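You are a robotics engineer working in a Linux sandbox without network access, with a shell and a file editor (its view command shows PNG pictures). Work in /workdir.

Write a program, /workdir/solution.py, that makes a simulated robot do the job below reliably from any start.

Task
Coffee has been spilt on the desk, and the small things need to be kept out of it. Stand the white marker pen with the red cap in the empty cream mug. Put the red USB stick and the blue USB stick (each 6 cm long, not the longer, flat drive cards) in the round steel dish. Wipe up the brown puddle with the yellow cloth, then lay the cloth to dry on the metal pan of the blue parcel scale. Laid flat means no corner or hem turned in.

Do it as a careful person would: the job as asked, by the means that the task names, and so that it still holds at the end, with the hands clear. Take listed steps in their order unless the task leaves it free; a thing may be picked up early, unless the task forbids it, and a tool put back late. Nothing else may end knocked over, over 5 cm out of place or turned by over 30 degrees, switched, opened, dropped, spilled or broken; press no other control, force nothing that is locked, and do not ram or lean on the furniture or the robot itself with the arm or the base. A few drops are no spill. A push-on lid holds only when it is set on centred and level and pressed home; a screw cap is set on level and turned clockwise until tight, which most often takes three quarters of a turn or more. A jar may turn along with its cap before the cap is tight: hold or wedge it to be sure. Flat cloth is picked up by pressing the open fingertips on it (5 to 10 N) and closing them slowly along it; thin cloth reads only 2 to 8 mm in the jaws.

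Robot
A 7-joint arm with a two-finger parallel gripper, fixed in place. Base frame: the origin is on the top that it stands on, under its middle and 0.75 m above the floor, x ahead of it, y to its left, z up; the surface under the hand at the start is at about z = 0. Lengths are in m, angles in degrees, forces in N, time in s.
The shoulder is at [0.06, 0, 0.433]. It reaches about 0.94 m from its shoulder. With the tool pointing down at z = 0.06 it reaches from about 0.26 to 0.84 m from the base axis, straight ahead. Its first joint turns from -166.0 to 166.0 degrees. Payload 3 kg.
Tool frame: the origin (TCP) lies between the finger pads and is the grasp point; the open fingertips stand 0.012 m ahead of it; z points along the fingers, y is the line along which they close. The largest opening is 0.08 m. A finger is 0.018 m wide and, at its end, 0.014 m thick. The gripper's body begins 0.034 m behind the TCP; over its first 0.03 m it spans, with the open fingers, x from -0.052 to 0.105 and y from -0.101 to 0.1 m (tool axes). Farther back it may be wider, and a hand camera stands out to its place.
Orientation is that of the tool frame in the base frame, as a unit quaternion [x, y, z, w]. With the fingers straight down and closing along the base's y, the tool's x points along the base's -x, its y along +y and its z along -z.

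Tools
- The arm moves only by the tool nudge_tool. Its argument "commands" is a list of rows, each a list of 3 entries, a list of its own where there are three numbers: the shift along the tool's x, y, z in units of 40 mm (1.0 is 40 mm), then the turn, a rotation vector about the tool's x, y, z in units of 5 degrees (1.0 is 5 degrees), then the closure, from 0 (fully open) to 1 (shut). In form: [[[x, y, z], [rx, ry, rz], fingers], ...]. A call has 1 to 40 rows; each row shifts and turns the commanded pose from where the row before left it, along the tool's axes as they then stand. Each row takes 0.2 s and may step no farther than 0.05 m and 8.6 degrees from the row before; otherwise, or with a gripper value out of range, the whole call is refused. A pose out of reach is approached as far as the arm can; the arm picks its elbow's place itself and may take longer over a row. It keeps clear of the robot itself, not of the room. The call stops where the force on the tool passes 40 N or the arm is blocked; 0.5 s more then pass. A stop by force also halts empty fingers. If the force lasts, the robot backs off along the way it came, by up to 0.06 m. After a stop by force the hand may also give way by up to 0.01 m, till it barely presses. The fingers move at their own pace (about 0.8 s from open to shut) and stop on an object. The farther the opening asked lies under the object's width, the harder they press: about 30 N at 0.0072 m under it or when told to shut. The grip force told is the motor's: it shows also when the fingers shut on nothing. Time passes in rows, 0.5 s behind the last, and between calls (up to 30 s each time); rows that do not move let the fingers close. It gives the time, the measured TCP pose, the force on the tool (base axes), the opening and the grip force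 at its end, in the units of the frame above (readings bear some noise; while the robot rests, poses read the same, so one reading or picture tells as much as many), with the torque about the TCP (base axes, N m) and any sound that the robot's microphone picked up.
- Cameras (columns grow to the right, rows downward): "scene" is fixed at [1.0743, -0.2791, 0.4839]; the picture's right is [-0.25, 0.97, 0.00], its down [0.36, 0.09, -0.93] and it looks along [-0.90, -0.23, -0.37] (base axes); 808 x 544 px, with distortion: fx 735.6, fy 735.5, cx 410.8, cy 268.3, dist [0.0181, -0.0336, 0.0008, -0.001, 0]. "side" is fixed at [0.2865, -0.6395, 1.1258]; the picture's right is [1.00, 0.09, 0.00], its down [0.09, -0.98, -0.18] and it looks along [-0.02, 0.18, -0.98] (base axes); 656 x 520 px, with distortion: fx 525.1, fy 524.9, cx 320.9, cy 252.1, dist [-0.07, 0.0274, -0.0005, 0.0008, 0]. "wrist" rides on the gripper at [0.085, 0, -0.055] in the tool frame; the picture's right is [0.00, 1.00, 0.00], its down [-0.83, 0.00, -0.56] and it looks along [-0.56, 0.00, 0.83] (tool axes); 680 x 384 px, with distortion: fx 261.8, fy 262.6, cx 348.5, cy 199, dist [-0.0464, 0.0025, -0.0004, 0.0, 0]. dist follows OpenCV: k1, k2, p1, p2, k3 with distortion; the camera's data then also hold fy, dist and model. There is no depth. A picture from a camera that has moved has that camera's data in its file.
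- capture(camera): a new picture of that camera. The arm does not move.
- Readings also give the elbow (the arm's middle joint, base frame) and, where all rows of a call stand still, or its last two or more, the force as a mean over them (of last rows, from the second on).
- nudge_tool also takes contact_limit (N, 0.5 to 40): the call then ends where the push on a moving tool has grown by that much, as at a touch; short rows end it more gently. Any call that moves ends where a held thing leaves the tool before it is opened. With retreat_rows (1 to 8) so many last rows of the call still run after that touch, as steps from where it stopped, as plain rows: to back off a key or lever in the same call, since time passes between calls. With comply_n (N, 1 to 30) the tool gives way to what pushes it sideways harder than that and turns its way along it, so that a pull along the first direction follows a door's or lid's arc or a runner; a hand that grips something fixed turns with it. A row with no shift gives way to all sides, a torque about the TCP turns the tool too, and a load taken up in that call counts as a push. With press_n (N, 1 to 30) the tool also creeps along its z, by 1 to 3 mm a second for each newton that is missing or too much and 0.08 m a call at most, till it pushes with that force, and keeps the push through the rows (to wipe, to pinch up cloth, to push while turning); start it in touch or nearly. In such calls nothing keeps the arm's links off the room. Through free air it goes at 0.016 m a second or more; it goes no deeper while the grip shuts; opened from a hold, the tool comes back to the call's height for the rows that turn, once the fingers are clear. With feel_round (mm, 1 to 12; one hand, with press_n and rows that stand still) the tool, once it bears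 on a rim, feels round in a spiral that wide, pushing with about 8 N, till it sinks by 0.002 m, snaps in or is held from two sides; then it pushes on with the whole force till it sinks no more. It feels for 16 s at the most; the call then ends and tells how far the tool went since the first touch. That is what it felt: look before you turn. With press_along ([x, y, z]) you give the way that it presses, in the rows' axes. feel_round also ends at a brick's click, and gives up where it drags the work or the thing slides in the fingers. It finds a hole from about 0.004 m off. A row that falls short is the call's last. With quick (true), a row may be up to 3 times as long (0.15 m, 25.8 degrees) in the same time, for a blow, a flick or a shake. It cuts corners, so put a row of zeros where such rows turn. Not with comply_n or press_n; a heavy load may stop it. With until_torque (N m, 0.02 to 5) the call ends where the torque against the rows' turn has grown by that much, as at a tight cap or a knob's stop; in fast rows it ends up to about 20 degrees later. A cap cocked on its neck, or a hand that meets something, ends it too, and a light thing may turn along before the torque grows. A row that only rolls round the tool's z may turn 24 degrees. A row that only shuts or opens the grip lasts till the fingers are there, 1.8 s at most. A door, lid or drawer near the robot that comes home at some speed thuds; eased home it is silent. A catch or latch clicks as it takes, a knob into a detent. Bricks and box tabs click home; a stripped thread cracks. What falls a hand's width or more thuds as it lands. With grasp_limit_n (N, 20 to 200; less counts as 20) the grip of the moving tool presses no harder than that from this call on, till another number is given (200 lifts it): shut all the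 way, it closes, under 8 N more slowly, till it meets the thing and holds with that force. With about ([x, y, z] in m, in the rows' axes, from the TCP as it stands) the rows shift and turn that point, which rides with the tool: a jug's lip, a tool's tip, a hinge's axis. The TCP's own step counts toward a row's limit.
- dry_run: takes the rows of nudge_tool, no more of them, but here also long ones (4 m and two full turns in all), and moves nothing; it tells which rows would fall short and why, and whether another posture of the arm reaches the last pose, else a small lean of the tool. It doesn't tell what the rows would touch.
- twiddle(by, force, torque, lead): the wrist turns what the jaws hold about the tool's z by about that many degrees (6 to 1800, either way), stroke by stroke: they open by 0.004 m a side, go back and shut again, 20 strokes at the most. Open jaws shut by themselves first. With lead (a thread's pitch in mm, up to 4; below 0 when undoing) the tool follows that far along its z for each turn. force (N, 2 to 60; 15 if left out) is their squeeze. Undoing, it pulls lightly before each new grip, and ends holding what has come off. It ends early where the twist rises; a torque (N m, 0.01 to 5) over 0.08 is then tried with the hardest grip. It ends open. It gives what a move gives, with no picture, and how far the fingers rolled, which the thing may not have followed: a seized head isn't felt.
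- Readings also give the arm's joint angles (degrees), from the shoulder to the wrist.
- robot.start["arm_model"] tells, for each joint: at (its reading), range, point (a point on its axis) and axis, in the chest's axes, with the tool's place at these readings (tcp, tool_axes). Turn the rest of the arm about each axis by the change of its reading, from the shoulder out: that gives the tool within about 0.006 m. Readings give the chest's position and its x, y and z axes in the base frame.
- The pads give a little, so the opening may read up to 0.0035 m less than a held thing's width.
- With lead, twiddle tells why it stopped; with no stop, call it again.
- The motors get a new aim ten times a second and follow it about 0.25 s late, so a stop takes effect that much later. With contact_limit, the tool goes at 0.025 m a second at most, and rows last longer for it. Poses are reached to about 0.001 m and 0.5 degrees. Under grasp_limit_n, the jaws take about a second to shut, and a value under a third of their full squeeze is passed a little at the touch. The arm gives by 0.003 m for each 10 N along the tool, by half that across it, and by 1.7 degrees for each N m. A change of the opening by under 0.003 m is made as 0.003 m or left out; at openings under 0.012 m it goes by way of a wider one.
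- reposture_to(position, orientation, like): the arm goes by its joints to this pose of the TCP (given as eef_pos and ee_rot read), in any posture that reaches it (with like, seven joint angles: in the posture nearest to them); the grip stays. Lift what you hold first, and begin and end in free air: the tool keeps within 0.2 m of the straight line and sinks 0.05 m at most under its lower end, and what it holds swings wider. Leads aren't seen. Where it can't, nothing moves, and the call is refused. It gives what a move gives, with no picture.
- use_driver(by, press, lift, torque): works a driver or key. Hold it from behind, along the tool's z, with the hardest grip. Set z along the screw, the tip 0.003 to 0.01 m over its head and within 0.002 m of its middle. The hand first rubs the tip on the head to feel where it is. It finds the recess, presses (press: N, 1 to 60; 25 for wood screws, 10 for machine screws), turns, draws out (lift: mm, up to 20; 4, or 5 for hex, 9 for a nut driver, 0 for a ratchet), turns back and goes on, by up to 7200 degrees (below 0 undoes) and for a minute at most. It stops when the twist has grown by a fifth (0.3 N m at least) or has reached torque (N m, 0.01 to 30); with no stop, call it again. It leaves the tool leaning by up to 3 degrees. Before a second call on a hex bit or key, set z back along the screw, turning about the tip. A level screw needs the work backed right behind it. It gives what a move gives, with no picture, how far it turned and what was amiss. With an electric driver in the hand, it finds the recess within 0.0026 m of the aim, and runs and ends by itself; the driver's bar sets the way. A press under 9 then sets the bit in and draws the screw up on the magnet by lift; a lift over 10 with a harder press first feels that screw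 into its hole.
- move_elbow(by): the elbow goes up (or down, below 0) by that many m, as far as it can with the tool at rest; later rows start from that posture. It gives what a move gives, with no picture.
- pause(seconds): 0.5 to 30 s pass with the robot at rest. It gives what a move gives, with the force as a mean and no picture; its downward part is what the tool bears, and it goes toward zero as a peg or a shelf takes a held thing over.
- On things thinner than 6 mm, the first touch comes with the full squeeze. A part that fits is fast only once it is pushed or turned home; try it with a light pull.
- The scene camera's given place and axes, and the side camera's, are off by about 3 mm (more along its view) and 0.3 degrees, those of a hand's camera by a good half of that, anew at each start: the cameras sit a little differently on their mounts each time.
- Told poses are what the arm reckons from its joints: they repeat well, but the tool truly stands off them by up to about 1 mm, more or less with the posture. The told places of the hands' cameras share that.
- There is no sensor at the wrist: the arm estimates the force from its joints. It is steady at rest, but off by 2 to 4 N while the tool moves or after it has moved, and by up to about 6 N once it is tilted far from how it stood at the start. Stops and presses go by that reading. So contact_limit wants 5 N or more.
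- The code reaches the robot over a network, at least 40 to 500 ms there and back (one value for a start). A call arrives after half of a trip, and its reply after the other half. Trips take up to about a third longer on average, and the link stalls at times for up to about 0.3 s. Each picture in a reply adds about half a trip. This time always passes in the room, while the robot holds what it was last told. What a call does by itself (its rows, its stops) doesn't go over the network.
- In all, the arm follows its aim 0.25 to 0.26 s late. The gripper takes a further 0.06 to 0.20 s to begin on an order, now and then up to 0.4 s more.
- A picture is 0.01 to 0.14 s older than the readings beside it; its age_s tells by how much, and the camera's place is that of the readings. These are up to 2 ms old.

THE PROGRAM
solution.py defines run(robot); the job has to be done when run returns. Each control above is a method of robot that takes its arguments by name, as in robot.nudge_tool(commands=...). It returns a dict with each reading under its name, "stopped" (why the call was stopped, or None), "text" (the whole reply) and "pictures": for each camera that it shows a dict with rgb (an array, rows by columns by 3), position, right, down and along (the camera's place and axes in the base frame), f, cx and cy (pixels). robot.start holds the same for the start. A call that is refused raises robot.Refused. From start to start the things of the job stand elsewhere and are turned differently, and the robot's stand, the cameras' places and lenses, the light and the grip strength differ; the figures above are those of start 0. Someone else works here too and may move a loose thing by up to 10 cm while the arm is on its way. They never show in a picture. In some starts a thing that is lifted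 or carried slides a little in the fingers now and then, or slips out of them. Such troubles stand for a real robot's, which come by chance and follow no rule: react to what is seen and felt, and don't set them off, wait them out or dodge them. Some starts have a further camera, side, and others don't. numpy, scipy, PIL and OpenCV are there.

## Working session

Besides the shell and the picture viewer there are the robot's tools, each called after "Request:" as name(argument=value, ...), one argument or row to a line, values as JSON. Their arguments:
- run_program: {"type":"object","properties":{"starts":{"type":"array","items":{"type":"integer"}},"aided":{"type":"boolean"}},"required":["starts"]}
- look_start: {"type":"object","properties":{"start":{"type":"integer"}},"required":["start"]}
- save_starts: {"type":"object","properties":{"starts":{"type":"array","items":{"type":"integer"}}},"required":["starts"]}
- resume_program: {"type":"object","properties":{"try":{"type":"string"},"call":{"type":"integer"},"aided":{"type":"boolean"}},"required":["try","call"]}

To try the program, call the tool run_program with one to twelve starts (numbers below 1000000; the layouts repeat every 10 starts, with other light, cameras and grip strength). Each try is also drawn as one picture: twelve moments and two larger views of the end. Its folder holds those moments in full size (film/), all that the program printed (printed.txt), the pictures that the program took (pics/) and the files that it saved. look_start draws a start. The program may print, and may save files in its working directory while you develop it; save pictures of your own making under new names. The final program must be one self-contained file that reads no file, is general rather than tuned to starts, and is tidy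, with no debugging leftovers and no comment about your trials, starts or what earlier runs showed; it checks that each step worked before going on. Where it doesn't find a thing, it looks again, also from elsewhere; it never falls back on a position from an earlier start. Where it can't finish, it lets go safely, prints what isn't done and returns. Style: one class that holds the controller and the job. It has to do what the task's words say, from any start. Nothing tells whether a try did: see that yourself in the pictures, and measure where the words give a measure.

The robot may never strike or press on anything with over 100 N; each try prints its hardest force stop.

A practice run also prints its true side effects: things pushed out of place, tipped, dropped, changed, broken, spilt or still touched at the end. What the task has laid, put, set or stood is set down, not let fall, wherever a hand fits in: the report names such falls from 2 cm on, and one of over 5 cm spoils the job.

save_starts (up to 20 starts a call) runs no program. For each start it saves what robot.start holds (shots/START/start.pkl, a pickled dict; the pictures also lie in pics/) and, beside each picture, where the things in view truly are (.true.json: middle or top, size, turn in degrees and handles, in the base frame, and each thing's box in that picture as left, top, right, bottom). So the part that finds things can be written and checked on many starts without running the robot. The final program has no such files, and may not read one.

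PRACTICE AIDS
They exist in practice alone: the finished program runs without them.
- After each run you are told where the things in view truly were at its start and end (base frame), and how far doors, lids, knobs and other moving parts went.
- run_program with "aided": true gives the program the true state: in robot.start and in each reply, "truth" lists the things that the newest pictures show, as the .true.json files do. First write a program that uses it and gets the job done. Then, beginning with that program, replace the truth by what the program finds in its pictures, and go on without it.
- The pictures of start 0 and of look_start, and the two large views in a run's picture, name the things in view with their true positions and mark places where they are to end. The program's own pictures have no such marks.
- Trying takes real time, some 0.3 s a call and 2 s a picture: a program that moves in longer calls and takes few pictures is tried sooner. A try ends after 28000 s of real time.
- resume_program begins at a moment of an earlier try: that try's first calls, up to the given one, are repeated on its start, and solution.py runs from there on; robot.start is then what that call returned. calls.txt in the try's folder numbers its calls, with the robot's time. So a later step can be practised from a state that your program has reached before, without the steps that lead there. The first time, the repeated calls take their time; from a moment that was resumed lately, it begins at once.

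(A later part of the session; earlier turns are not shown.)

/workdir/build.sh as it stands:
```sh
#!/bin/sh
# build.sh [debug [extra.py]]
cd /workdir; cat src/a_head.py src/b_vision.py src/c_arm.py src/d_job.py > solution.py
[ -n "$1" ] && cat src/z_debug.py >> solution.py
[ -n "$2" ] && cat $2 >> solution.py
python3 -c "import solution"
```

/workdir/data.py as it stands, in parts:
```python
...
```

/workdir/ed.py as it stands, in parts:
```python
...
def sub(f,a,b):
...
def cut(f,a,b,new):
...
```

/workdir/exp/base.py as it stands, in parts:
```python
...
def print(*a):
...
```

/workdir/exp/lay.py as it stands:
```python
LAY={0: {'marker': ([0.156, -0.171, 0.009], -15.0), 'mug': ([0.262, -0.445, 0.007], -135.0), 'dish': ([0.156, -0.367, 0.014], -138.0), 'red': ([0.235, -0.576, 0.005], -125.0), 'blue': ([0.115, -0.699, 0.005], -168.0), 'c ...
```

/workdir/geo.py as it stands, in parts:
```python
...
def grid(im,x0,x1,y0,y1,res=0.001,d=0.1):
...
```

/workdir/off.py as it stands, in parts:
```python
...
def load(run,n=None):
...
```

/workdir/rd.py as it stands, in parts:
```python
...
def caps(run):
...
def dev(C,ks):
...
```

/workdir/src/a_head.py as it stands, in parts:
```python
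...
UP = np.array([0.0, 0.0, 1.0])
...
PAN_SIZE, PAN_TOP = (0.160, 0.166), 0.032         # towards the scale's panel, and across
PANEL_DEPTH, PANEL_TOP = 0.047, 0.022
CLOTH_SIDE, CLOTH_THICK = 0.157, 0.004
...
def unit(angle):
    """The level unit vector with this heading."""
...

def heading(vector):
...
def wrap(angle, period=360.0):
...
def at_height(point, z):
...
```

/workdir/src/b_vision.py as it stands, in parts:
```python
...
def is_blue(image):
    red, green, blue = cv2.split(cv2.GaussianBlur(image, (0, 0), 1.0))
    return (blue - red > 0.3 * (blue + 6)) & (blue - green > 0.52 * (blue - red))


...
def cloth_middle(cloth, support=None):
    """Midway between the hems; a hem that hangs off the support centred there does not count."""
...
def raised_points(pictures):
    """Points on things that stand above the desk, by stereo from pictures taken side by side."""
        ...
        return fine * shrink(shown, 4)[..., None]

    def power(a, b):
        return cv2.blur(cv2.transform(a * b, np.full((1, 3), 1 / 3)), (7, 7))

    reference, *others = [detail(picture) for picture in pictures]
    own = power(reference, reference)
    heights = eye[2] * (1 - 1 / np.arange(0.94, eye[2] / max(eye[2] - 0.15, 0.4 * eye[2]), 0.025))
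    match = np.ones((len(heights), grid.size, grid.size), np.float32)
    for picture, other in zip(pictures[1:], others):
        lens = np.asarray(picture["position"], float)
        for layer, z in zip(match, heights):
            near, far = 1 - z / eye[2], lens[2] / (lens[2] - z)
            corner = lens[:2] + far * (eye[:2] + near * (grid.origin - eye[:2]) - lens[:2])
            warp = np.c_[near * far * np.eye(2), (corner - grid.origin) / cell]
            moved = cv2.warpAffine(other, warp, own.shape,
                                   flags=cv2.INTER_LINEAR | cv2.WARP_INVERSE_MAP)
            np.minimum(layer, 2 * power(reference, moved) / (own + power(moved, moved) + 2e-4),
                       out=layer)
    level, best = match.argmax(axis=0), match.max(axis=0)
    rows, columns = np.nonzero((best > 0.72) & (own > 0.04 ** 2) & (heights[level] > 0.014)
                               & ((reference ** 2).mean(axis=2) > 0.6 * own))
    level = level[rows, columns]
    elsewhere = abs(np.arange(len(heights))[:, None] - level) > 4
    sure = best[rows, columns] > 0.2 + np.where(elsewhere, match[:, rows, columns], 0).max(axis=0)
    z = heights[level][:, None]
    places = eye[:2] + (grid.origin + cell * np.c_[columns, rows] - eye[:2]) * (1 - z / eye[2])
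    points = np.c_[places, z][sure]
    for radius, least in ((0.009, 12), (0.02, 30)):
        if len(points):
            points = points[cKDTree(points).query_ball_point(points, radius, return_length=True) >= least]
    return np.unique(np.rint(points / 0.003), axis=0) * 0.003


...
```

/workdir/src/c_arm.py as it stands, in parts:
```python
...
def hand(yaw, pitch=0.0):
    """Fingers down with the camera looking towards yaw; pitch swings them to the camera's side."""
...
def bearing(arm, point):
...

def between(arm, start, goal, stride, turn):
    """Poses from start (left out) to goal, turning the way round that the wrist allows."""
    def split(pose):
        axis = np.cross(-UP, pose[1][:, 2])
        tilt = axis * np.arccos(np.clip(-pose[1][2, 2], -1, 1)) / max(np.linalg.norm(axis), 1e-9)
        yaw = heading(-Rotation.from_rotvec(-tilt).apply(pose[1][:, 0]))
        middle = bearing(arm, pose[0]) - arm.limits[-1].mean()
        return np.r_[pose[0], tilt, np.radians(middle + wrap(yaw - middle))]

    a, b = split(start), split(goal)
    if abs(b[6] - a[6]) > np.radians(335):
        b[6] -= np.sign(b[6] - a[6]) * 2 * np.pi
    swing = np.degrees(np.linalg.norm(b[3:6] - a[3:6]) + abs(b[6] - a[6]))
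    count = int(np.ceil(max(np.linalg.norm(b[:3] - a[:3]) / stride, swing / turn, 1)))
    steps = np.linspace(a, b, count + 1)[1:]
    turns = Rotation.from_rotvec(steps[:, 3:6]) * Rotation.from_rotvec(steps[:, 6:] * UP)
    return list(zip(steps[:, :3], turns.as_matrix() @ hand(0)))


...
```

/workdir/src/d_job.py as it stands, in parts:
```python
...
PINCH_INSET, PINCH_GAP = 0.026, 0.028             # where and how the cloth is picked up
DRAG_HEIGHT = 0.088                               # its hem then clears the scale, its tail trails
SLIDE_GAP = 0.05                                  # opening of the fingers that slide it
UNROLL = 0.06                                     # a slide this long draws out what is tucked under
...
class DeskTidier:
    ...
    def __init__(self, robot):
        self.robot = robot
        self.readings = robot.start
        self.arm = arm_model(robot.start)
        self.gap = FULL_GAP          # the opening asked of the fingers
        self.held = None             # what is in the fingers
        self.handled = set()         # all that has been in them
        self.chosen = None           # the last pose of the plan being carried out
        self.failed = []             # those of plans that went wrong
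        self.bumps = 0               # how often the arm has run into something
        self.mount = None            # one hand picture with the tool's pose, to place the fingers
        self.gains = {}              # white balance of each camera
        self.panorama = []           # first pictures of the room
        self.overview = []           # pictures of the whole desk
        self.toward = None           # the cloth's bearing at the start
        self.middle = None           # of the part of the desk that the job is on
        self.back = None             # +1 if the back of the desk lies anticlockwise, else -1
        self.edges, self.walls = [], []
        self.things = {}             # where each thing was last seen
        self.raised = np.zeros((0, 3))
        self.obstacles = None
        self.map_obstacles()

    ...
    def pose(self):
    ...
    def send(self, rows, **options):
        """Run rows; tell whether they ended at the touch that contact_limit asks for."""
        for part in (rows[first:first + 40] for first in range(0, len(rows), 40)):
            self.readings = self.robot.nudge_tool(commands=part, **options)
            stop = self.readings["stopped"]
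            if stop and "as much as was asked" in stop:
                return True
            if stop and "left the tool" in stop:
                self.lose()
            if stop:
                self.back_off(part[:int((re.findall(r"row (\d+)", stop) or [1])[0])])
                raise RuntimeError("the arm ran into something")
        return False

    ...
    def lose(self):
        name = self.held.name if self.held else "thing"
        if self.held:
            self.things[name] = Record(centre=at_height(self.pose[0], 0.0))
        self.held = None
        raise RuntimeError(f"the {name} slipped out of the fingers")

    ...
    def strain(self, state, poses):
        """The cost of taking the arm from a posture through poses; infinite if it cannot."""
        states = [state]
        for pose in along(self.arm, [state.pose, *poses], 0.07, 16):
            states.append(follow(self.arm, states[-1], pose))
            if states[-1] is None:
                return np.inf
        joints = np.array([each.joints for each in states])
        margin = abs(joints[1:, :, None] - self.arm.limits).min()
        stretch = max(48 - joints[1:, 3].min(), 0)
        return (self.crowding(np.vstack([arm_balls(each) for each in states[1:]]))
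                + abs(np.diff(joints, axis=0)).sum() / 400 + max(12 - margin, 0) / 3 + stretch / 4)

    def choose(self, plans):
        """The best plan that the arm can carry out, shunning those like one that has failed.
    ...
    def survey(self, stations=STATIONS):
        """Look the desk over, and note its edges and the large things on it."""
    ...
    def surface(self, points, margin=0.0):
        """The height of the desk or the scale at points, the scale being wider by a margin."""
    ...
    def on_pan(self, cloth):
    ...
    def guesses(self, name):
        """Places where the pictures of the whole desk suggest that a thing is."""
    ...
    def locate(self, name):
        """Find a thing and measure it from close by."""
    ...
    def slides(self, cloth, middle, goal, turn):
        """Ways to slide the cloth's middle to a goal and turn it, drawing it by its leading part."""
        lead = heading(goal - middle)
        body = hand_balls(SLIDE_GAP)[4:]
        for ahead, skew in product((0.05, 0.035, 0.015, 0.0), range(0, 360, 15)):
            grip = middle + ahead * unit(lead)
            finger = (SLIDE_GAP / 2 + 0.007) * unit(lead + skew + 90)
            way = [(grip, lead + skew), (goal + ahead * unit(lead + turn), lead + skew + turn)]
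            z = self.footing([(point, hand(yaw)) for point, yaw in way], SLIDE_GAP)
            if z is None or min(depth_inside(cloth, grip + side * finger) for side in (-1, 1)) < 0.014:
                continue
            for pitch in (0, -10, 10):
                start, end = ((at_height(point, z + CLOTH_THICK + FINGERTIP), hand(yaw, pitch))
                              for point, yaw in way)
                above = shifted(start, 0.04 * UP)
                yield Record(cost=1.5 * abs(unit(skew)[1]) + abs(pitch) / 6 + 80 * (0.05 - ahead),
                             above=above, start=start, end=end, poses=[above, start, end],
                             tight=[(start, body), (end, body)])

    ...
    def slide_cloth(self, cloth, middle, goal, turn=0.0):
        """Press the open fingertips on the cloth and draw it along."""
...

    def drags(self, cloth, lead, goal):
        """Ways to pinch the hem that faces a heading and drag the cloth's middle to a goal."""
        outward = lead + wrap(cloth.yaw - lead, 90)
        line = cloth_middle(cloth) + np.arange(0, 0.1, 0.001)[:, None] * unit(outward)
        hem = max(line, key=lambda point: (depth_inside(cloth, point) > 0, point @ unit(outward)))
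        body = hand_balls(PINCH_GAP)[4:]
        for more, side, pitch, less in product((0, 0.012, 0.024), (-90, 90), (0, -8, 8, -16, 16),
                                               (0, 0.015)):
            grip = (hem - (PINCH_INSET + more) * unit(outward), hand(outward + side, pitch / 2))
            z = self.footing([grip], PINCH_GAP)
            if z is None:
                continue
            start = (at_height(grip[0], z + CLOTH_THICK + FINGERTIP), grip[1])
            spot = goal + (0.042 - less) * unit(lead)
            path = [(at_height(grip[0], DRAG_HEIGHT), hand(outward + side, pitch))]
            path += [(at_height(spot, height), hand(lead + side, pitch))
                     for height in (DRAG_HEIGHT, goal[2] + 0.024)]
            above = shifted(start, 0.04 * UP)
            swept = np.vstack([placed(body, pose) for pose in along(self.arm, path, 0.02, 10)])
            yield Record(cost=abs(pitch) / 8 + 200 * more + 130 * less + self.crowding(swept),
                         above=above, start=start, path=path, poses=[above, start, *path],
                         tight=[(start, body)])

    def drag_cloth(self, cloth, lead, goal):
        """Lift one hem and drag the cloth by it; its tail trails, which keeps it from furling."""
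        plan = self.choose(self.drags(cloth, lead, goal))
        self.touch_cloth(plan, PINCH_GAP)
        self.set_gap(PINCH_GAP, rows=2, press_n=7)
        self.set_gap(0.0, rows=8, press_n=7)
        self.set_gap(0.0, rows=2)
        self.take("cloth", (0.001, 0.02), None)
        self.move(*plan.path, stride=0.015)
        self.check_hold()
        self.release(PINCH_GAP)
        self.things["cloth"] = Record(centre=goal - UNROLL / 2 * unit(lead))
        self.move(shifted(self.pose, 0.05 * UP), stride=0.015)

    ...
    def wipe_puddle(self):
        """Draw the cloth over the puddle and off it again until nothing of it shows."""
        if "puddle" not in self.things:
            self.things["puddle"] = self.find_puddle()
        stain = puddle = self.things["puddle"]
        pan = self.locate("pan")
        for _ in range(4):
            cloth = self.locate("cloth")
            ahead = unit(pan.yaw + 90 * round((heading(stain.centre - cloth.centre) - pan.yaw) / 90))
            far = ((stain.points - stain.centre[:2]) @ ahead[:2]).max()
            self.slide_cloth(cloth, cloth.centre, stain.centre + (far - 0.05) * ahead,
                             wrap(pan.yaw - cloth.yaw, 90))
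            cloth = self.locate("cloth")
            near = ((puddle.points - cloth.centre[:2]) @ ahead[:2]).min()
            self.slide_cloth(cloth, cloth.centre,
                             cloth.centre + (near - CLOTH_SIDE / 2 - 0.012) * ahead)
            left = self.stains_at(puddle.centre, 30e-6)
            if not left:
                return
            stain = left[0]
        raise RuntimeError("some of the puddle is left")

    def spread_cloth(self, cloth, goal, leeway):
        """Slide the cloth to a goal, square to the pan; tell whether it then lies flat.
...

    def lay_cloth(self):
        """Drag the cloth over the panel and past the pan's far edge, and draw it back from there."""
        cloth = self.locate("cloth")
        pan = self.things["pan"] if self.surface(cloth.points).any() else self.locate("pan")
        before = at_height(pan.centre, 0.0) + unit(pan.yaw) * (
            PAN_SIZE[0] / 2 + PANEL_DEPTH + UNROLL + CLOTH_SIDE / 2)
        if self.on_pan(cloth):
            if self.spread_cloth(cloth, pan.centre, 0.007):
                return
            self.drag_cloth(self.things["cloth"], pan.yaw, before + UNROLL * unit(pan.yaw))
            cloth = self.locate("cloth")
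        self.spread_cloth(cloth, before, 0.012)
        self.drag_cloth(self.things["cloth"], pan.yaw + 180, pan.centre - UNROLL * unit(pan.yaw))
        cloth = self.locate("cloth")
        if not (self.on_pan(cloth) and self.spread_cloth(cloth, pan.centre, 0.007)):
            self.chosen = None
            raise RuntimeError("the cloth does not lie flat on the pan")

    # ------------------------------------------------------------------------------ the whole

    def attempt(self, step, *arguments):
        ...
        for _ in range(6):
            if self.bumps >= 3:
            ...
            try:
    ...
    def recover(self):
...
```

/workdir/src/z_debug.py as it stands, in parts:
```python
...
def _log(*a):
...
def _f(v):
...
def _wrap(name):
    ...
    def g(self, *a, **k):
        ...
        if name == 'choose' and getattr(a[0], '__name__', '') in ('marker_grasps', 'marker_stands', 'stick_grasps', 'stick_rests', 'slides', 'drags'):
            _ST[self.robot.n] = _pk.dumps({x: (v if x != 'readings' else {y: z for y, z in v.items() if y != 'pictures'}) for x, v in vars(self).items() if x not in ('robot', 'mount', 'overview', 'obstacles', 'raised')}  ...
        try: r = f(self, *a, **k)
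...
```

View /workdir/v/a.png

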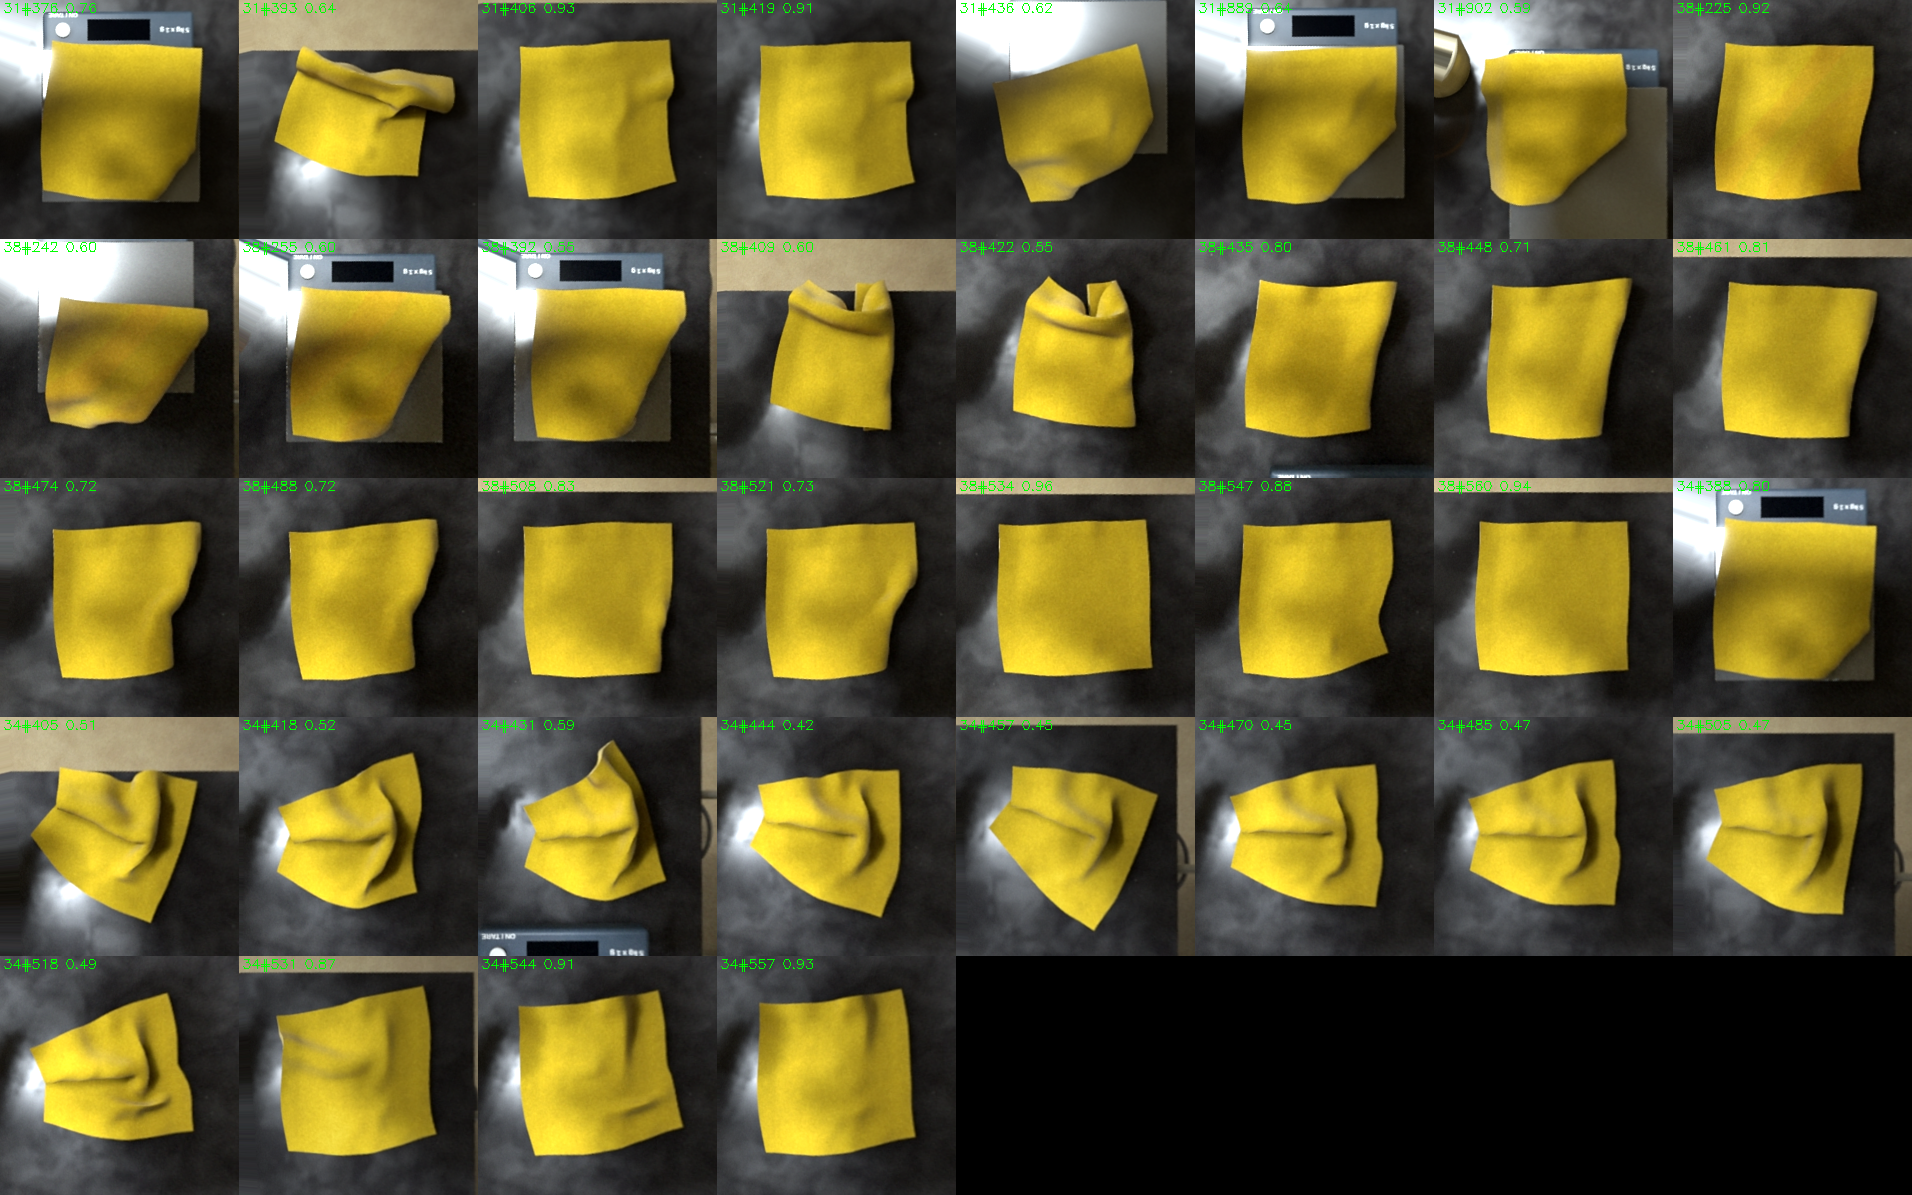

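```bash
cd /workdir && cat ed.py && cp -r src src_v3 && cat > /tmp/e.py <<'E'
from ed import *
sub(V,"""    return (blue - red > 0.3 * (blue + 6)) & (blue - green > 0.52 * (blue - red))""",
"""    least = np.interp(blue, (120, 230), (0.22, 0.15))
    return (blue - red > least * (blue + 6)) & (blue - green > 0.52 * (blue - red))""")
sub(V,"""    match = np.ones((len(heights), grid.size, grid.size), np.float32)
""","""    marked = np.nonzero((own > 0.04 ** 2) & ((reference ** 2).mean(axis=2) > 0.6 * own))
    match = np.ones((len(heights), len(marked[0])), np.float32)
""")
cut(V,"""            np.minimum(layer, 2 * power""","""    for radius, least in ((0.009, 12)""","""            likeness = 2 * power(reference, moved) / (own + power(moved, moved) + 2e-4)
            np.minimum(layer, likeness[marked], out=layer)
    level, best = match.argmax(axis=0), match.max(axis=0)
    rival = np.where(abs(np.arange(len(heights))[:, None] - level) > 4, match, 0).max(axis=0)
    z = heights[level][:, None]
    places = eye[:2] + (grid.origin + cell * np.c_[marked[::-1]] - eye[:2]) * (1 - z / eye[2])
    points = np.c_[places, z][(best > 0.72) & (best > rival + 0.2) & (heights[level] > 0.014)]
""")
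cut(C,"def between(","    a, b = split(start), split(goal)",'''def tilt_and_roll(arm, pose):
    """The tool's tilt as a rotation vector, and about how far the wrist is rolled from its middle."""
    axis = np.cross(-UP, pose[1][:, 2])
    tilt = axis * np.arccos(np.clip(-pose[1][2, 2], -1, 1)) / max(np.linalg.norm(axis), 1e-9)
    yaw = heading(-Rotation.from_rotvec(-tilt).apply(pose[1][:, 0]))
    return tilt, wrap(yaw - bearing(arm, pose[0]) + arm.limits[-1].mean())


def between(arm, start, goal, stride, turn):
    """Poses from start (left out) to goal, turning the way round that the wrist allows."""
    def split(pose):
        tilt, roll = tilt_and_roll(arm, pose)
        return np.r_[pose[0], tilt, np.radians(roll + bearing(arm, pose[0]) - arm.limits[-1].mean())]

''')
sub(J,"""        states = [state]
""","""        if any(abs(tilt_and_roll(self.arm, pose)[1]) > 168 for pose in poses):
            return np.inf
        states = [state]
""")
sub(J,"""            if stop and "left the tool" in stop:
                self.lose()
            if stop:
""","""            if stop and "left the tool" in stop:
                if self.held:
                    self.lose()
            elif stop:
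""")
sub(J,"""        name = self.held.name if self.held else "thing"
        if self.held:
            self.things[name] = Record(centre=at_height(self.pose[0], 0.0))
        self.held = None
""","""        name, self.held = self.held.name, None
        self.things[name] = Record(centre=at_height(self.pose[0], 0.0))
""")
sub(J,"""            path = [(at_height(grip[0], DRAG_HEIGHT), hand(outward + side, pitch))]
            path += [(at_height(spot, height), hand(lead + side, pitch))
                     for height in (DRAG_HEIGHT, goal[2] + 0.024)]
""","""            path = [(at_height(grip[0], heights[0]), hand(outward + side, pitch))]
            path += [(at_height(spot, height), hand(lead + side, pitch)) for height in heights[1:]]
""")
sub(J,"def drags(self, cloth, lead, goal):","def drags(self, cloth, lead, goal, heights):")
sub(J,"def drag_cloth(self, cloth, lead, goal):","def drag_cloth(self, lead, goal, heights):")
sub(J,"self.choose(self.drags(cloth, lead, goal))",'self.choose(self.drags(self.things["cloth"], lead, goal, heights))')
sub(J,"""DRAG_HEIGHT = 0.088                               # its hem then clears the scale, its tail trails
""","""DRAG_ON = (0.088, 0.088, 0.058)                   # heights: lifted, at the far end, and let go
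DRAG_OFF = (0.065, 0.032, 0.026)
""")
sub(J,"""        self.things = {}  """,'''        self.wet_hem = None          # the heading of the cloth's side that went over the puddle first
        self.things = {}  ''')
sub(J,"""            far = ((stain.points""","""            self.wet_hem = heading(ahead) if self.wet_hem is None else self.wet_hem
            far = ((stain.points""")
cut(J,"    def lay_cloth(self):","    # ------------------------------------------------------------------------------ the whole",'''    def line_up_cloth(self, cloth, place):
        """Lay the cloth out before the scale, its heavy wet hem facing away so that it will trail."""
        away = self.things["pan"].yaw
        self.spread_cloth(cloth, place, 0.012)
        if self.wet_hem is not None and abs(wrap(away - self.wet_hem)) > 45:
            cloth = self.things["cloth"]
            self.slide_cloth(cloth, cloth_middle(cloth), place, wrap(away - self.wet_hem))
            self.wet_hem = away
            self.spread_cloth(self.locate("cloth"), place, 0.012)

    def lay_cloth(self):
        """Drag the cloth over the panel and past the pan's far edge, and draw it back from there."""
        cloth = self.locate("cloth")
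        pan = self.things["pan"] if self.surface(cloth.points).any() else self.locate("pan")
        overshoot = UNROLL * unit(pan.yaw)
        before = at_height(pan.centre, 0.0) + overshoot + unit(pan.yaw) * (
            PAN_SIZE[0] / 2 + PANEL_DEPTH + CLOTH_SIDE / 2)
        if self.on_pan(cloth):
            if self.spread_cloth(cloth, pan.centre, 0.007):
                return
            self.drag_cloth(pan.yaw, before + overshoot, DRAG_OFF)
            cloth = self.locate("cloth")
        self.line_up_cloth(cloth, before)
        self.drag_cloth(pan.yaw + 180, pan.centre - overshoot, DRAG_ON)
        cloth = self.locate("cloth")
        if not (self.on_pan(cloth) and self.spread_cloth(cloth, pan.centre, 0.007)):
            self.chosen = None
            raise RuntimeError("the cloth does not lie flat on the pan")

''')
sub(J,"""        lead = heading(goal - middle)
""","""        lead = heading(goal - middle)
        best = 0.05 if abs(turn) < 45 else 0.0
""")
sub(J,"80 * (0.05 - ahead)","80 * abs(ahead - best)")
E
python3 - < /tmp/e.py; cat > exp/c3.py <<'E'
def _main(job):
    global DRAG_ON
    job.survey(); job.wipe_puddle()
    k = int(abs(job.robot.start['pictures']['wrist']['f']) * 1000) % 2
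    for i, h in enumerate((.088, .078, .097) if k else (.088, .097, .078)):
        try:
            pan = job.things['pan']; o = UNROLL * unit(pan.yaw); before = at_height(pan.centre, 0) + o + .2055 * unit(pan.yaw)
            if i: job.drag_cloth(pan.yaw, before + o, DRAG_OFF)
            DRAG_ON = (h, h, .058); _log('VAR', h)
            job.lay_cloth(); print(h, 'ok', job.readings['time'])
        except RuntimeError as e:
            print(h, e); job.recover()
        if job.readings['time'] > 520: break
E
./build.sh debug exp/c3.py && cat > /tmp/a.py <<'E'
from off import *
import resource
from data import LAY
for s in range(30,40):
    try: j=load('013_start%d'%s)
    except Exception: j=load('013_start33'); j.C=caps('013_start%d'%s); j.middle=np.array(LAY[s%10]['dish'][0]); j.obstacles=S.cKDTree([[9,9,9]])
    P=dev(j.C,[i for i,c in enumerate(j.C) if c['cam']=='wrist'][1:16]); j.overview=[p for i,p in enumerate(P) if i%3!=1]
    print(s,S._f(j.guesses('blue stick')),S._f(np.array(LAY[s%10]['blue'][0])),len(S.raised_points([P[7],P[6],P[8]])),resource.getrusage(0).ru_maxrss//1000)
E
python3 - < /tmp/a.py
```

```text
A,V,C,J='src/a_head.py','src/b_vision.py','src/c_arm.py','src/d_job.py'
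def sub(f,a,b):
    s=open(f).read(); assert s.count(a)==1,(f,a,s.count(a)); open(f,'w').write(s.replace(a,b))
def cut(f,a,b,new):
    s=open(f).read(); assert s.count(a)==1,(a,s.count(a)); i=s.index(a); j=s.index(b,i) if b else len(s); open(f,'w').write(s[:i]+new+s[j:])
30 [[122,-696,4],[232,-659,4],[-263,-534,4]] [115,-699,5] 2755 444
31 [[543,-403,4],[687,-167,4]] [552,-404,5] 2234 1247
32 [[547,6,4],[564,323,4],[381,-176,4]] [556,9,5] 1476 1247
33 [[654,125,4],[475,-160,4],[623,294,4]] [657,120,5] 2233 1247
34 [[724,-408,4],[636,-170,4],[194,-358,4]] [725,-416,5] 1966 1910
35 [[725,5,4]] [724,-6,5] 1739 1910
36 [[704,67,4],[399,-159,4],[372,-128,4]] [716,67,5] 1453 1910
37 [[793,-26,4],[436,-207,4],[407,-186,4]] [792,-32,5] 1621 1910
38 [[552,-548,4]] [559,-541,5] 2246 1910
39 [[544,-573,4],[171,-448,4]] [545,-577,5] 2067 1910
```

```bash
cd /workdir && ls -la runs/013_start3[134]/states.pkl && python3 - <<'E'
import pickle
T=pickle.load(open('runs/013_start33/states.pkl','rb'))
for k,v in T.items():
    D=pickle.loads(v); print(k,len(v),D['obs'].shape,end='; ')
import numpy as np
for s in (31,33,34,35): print(np.load(f'runs/013_start{s}/raised.npy').shape)
E
```

```text
-rw-r--r-- 1 agent agent 1016942804 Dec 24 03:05 runs/013_start31/states.pkl
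-rw-r--r-- 1 agent agent  290825494 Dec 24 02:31 runs/013_start33/states.pkl
-rw-r--r-- 1 agent agent 1672732716 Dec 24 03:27 runs/013_start34/states.pkl
52 16902044 (37557, 3); 59 16902948 (37557, 3); 83 16909269 (37948, 3); 90 16910932 (37948, 3); 112 16938778 (40079, 3); 124 16939351 (40175, 3); 136 16939800 (40250, 3); 143 16941436 (40250, 3); 180 17296134 (40734, 3); 193 17289876 (40781, 3); 220 17296975 (40857, 3); 233 17293346 (40862, 3); 250 17207074 (41397, 3); 263 17255999 (41626, 3); 276 17252470 (41985, 3); 289 17283960 (42070, 3); 302 17264910 (42243, 3); (113627, 3)
(56450, 3)
(181096, 3)
(83513, 3)
```

```bash
cd /workdir && rm runs/013_start3[145]/states.pkl && sed -i "s/'overview', 'obstacles'/'overview', 'panorama', 'obstacles'/" src/z_debug.py && sed -i "s/^    np.save('raised.npy'.*/&; _log('RSS', __import__('resource').getrusage(0).ru_maxrss \/\/ 1000)/" src/z_debug.py && ./build.sh debug exp/c3.py
```

```text
(no output)
```

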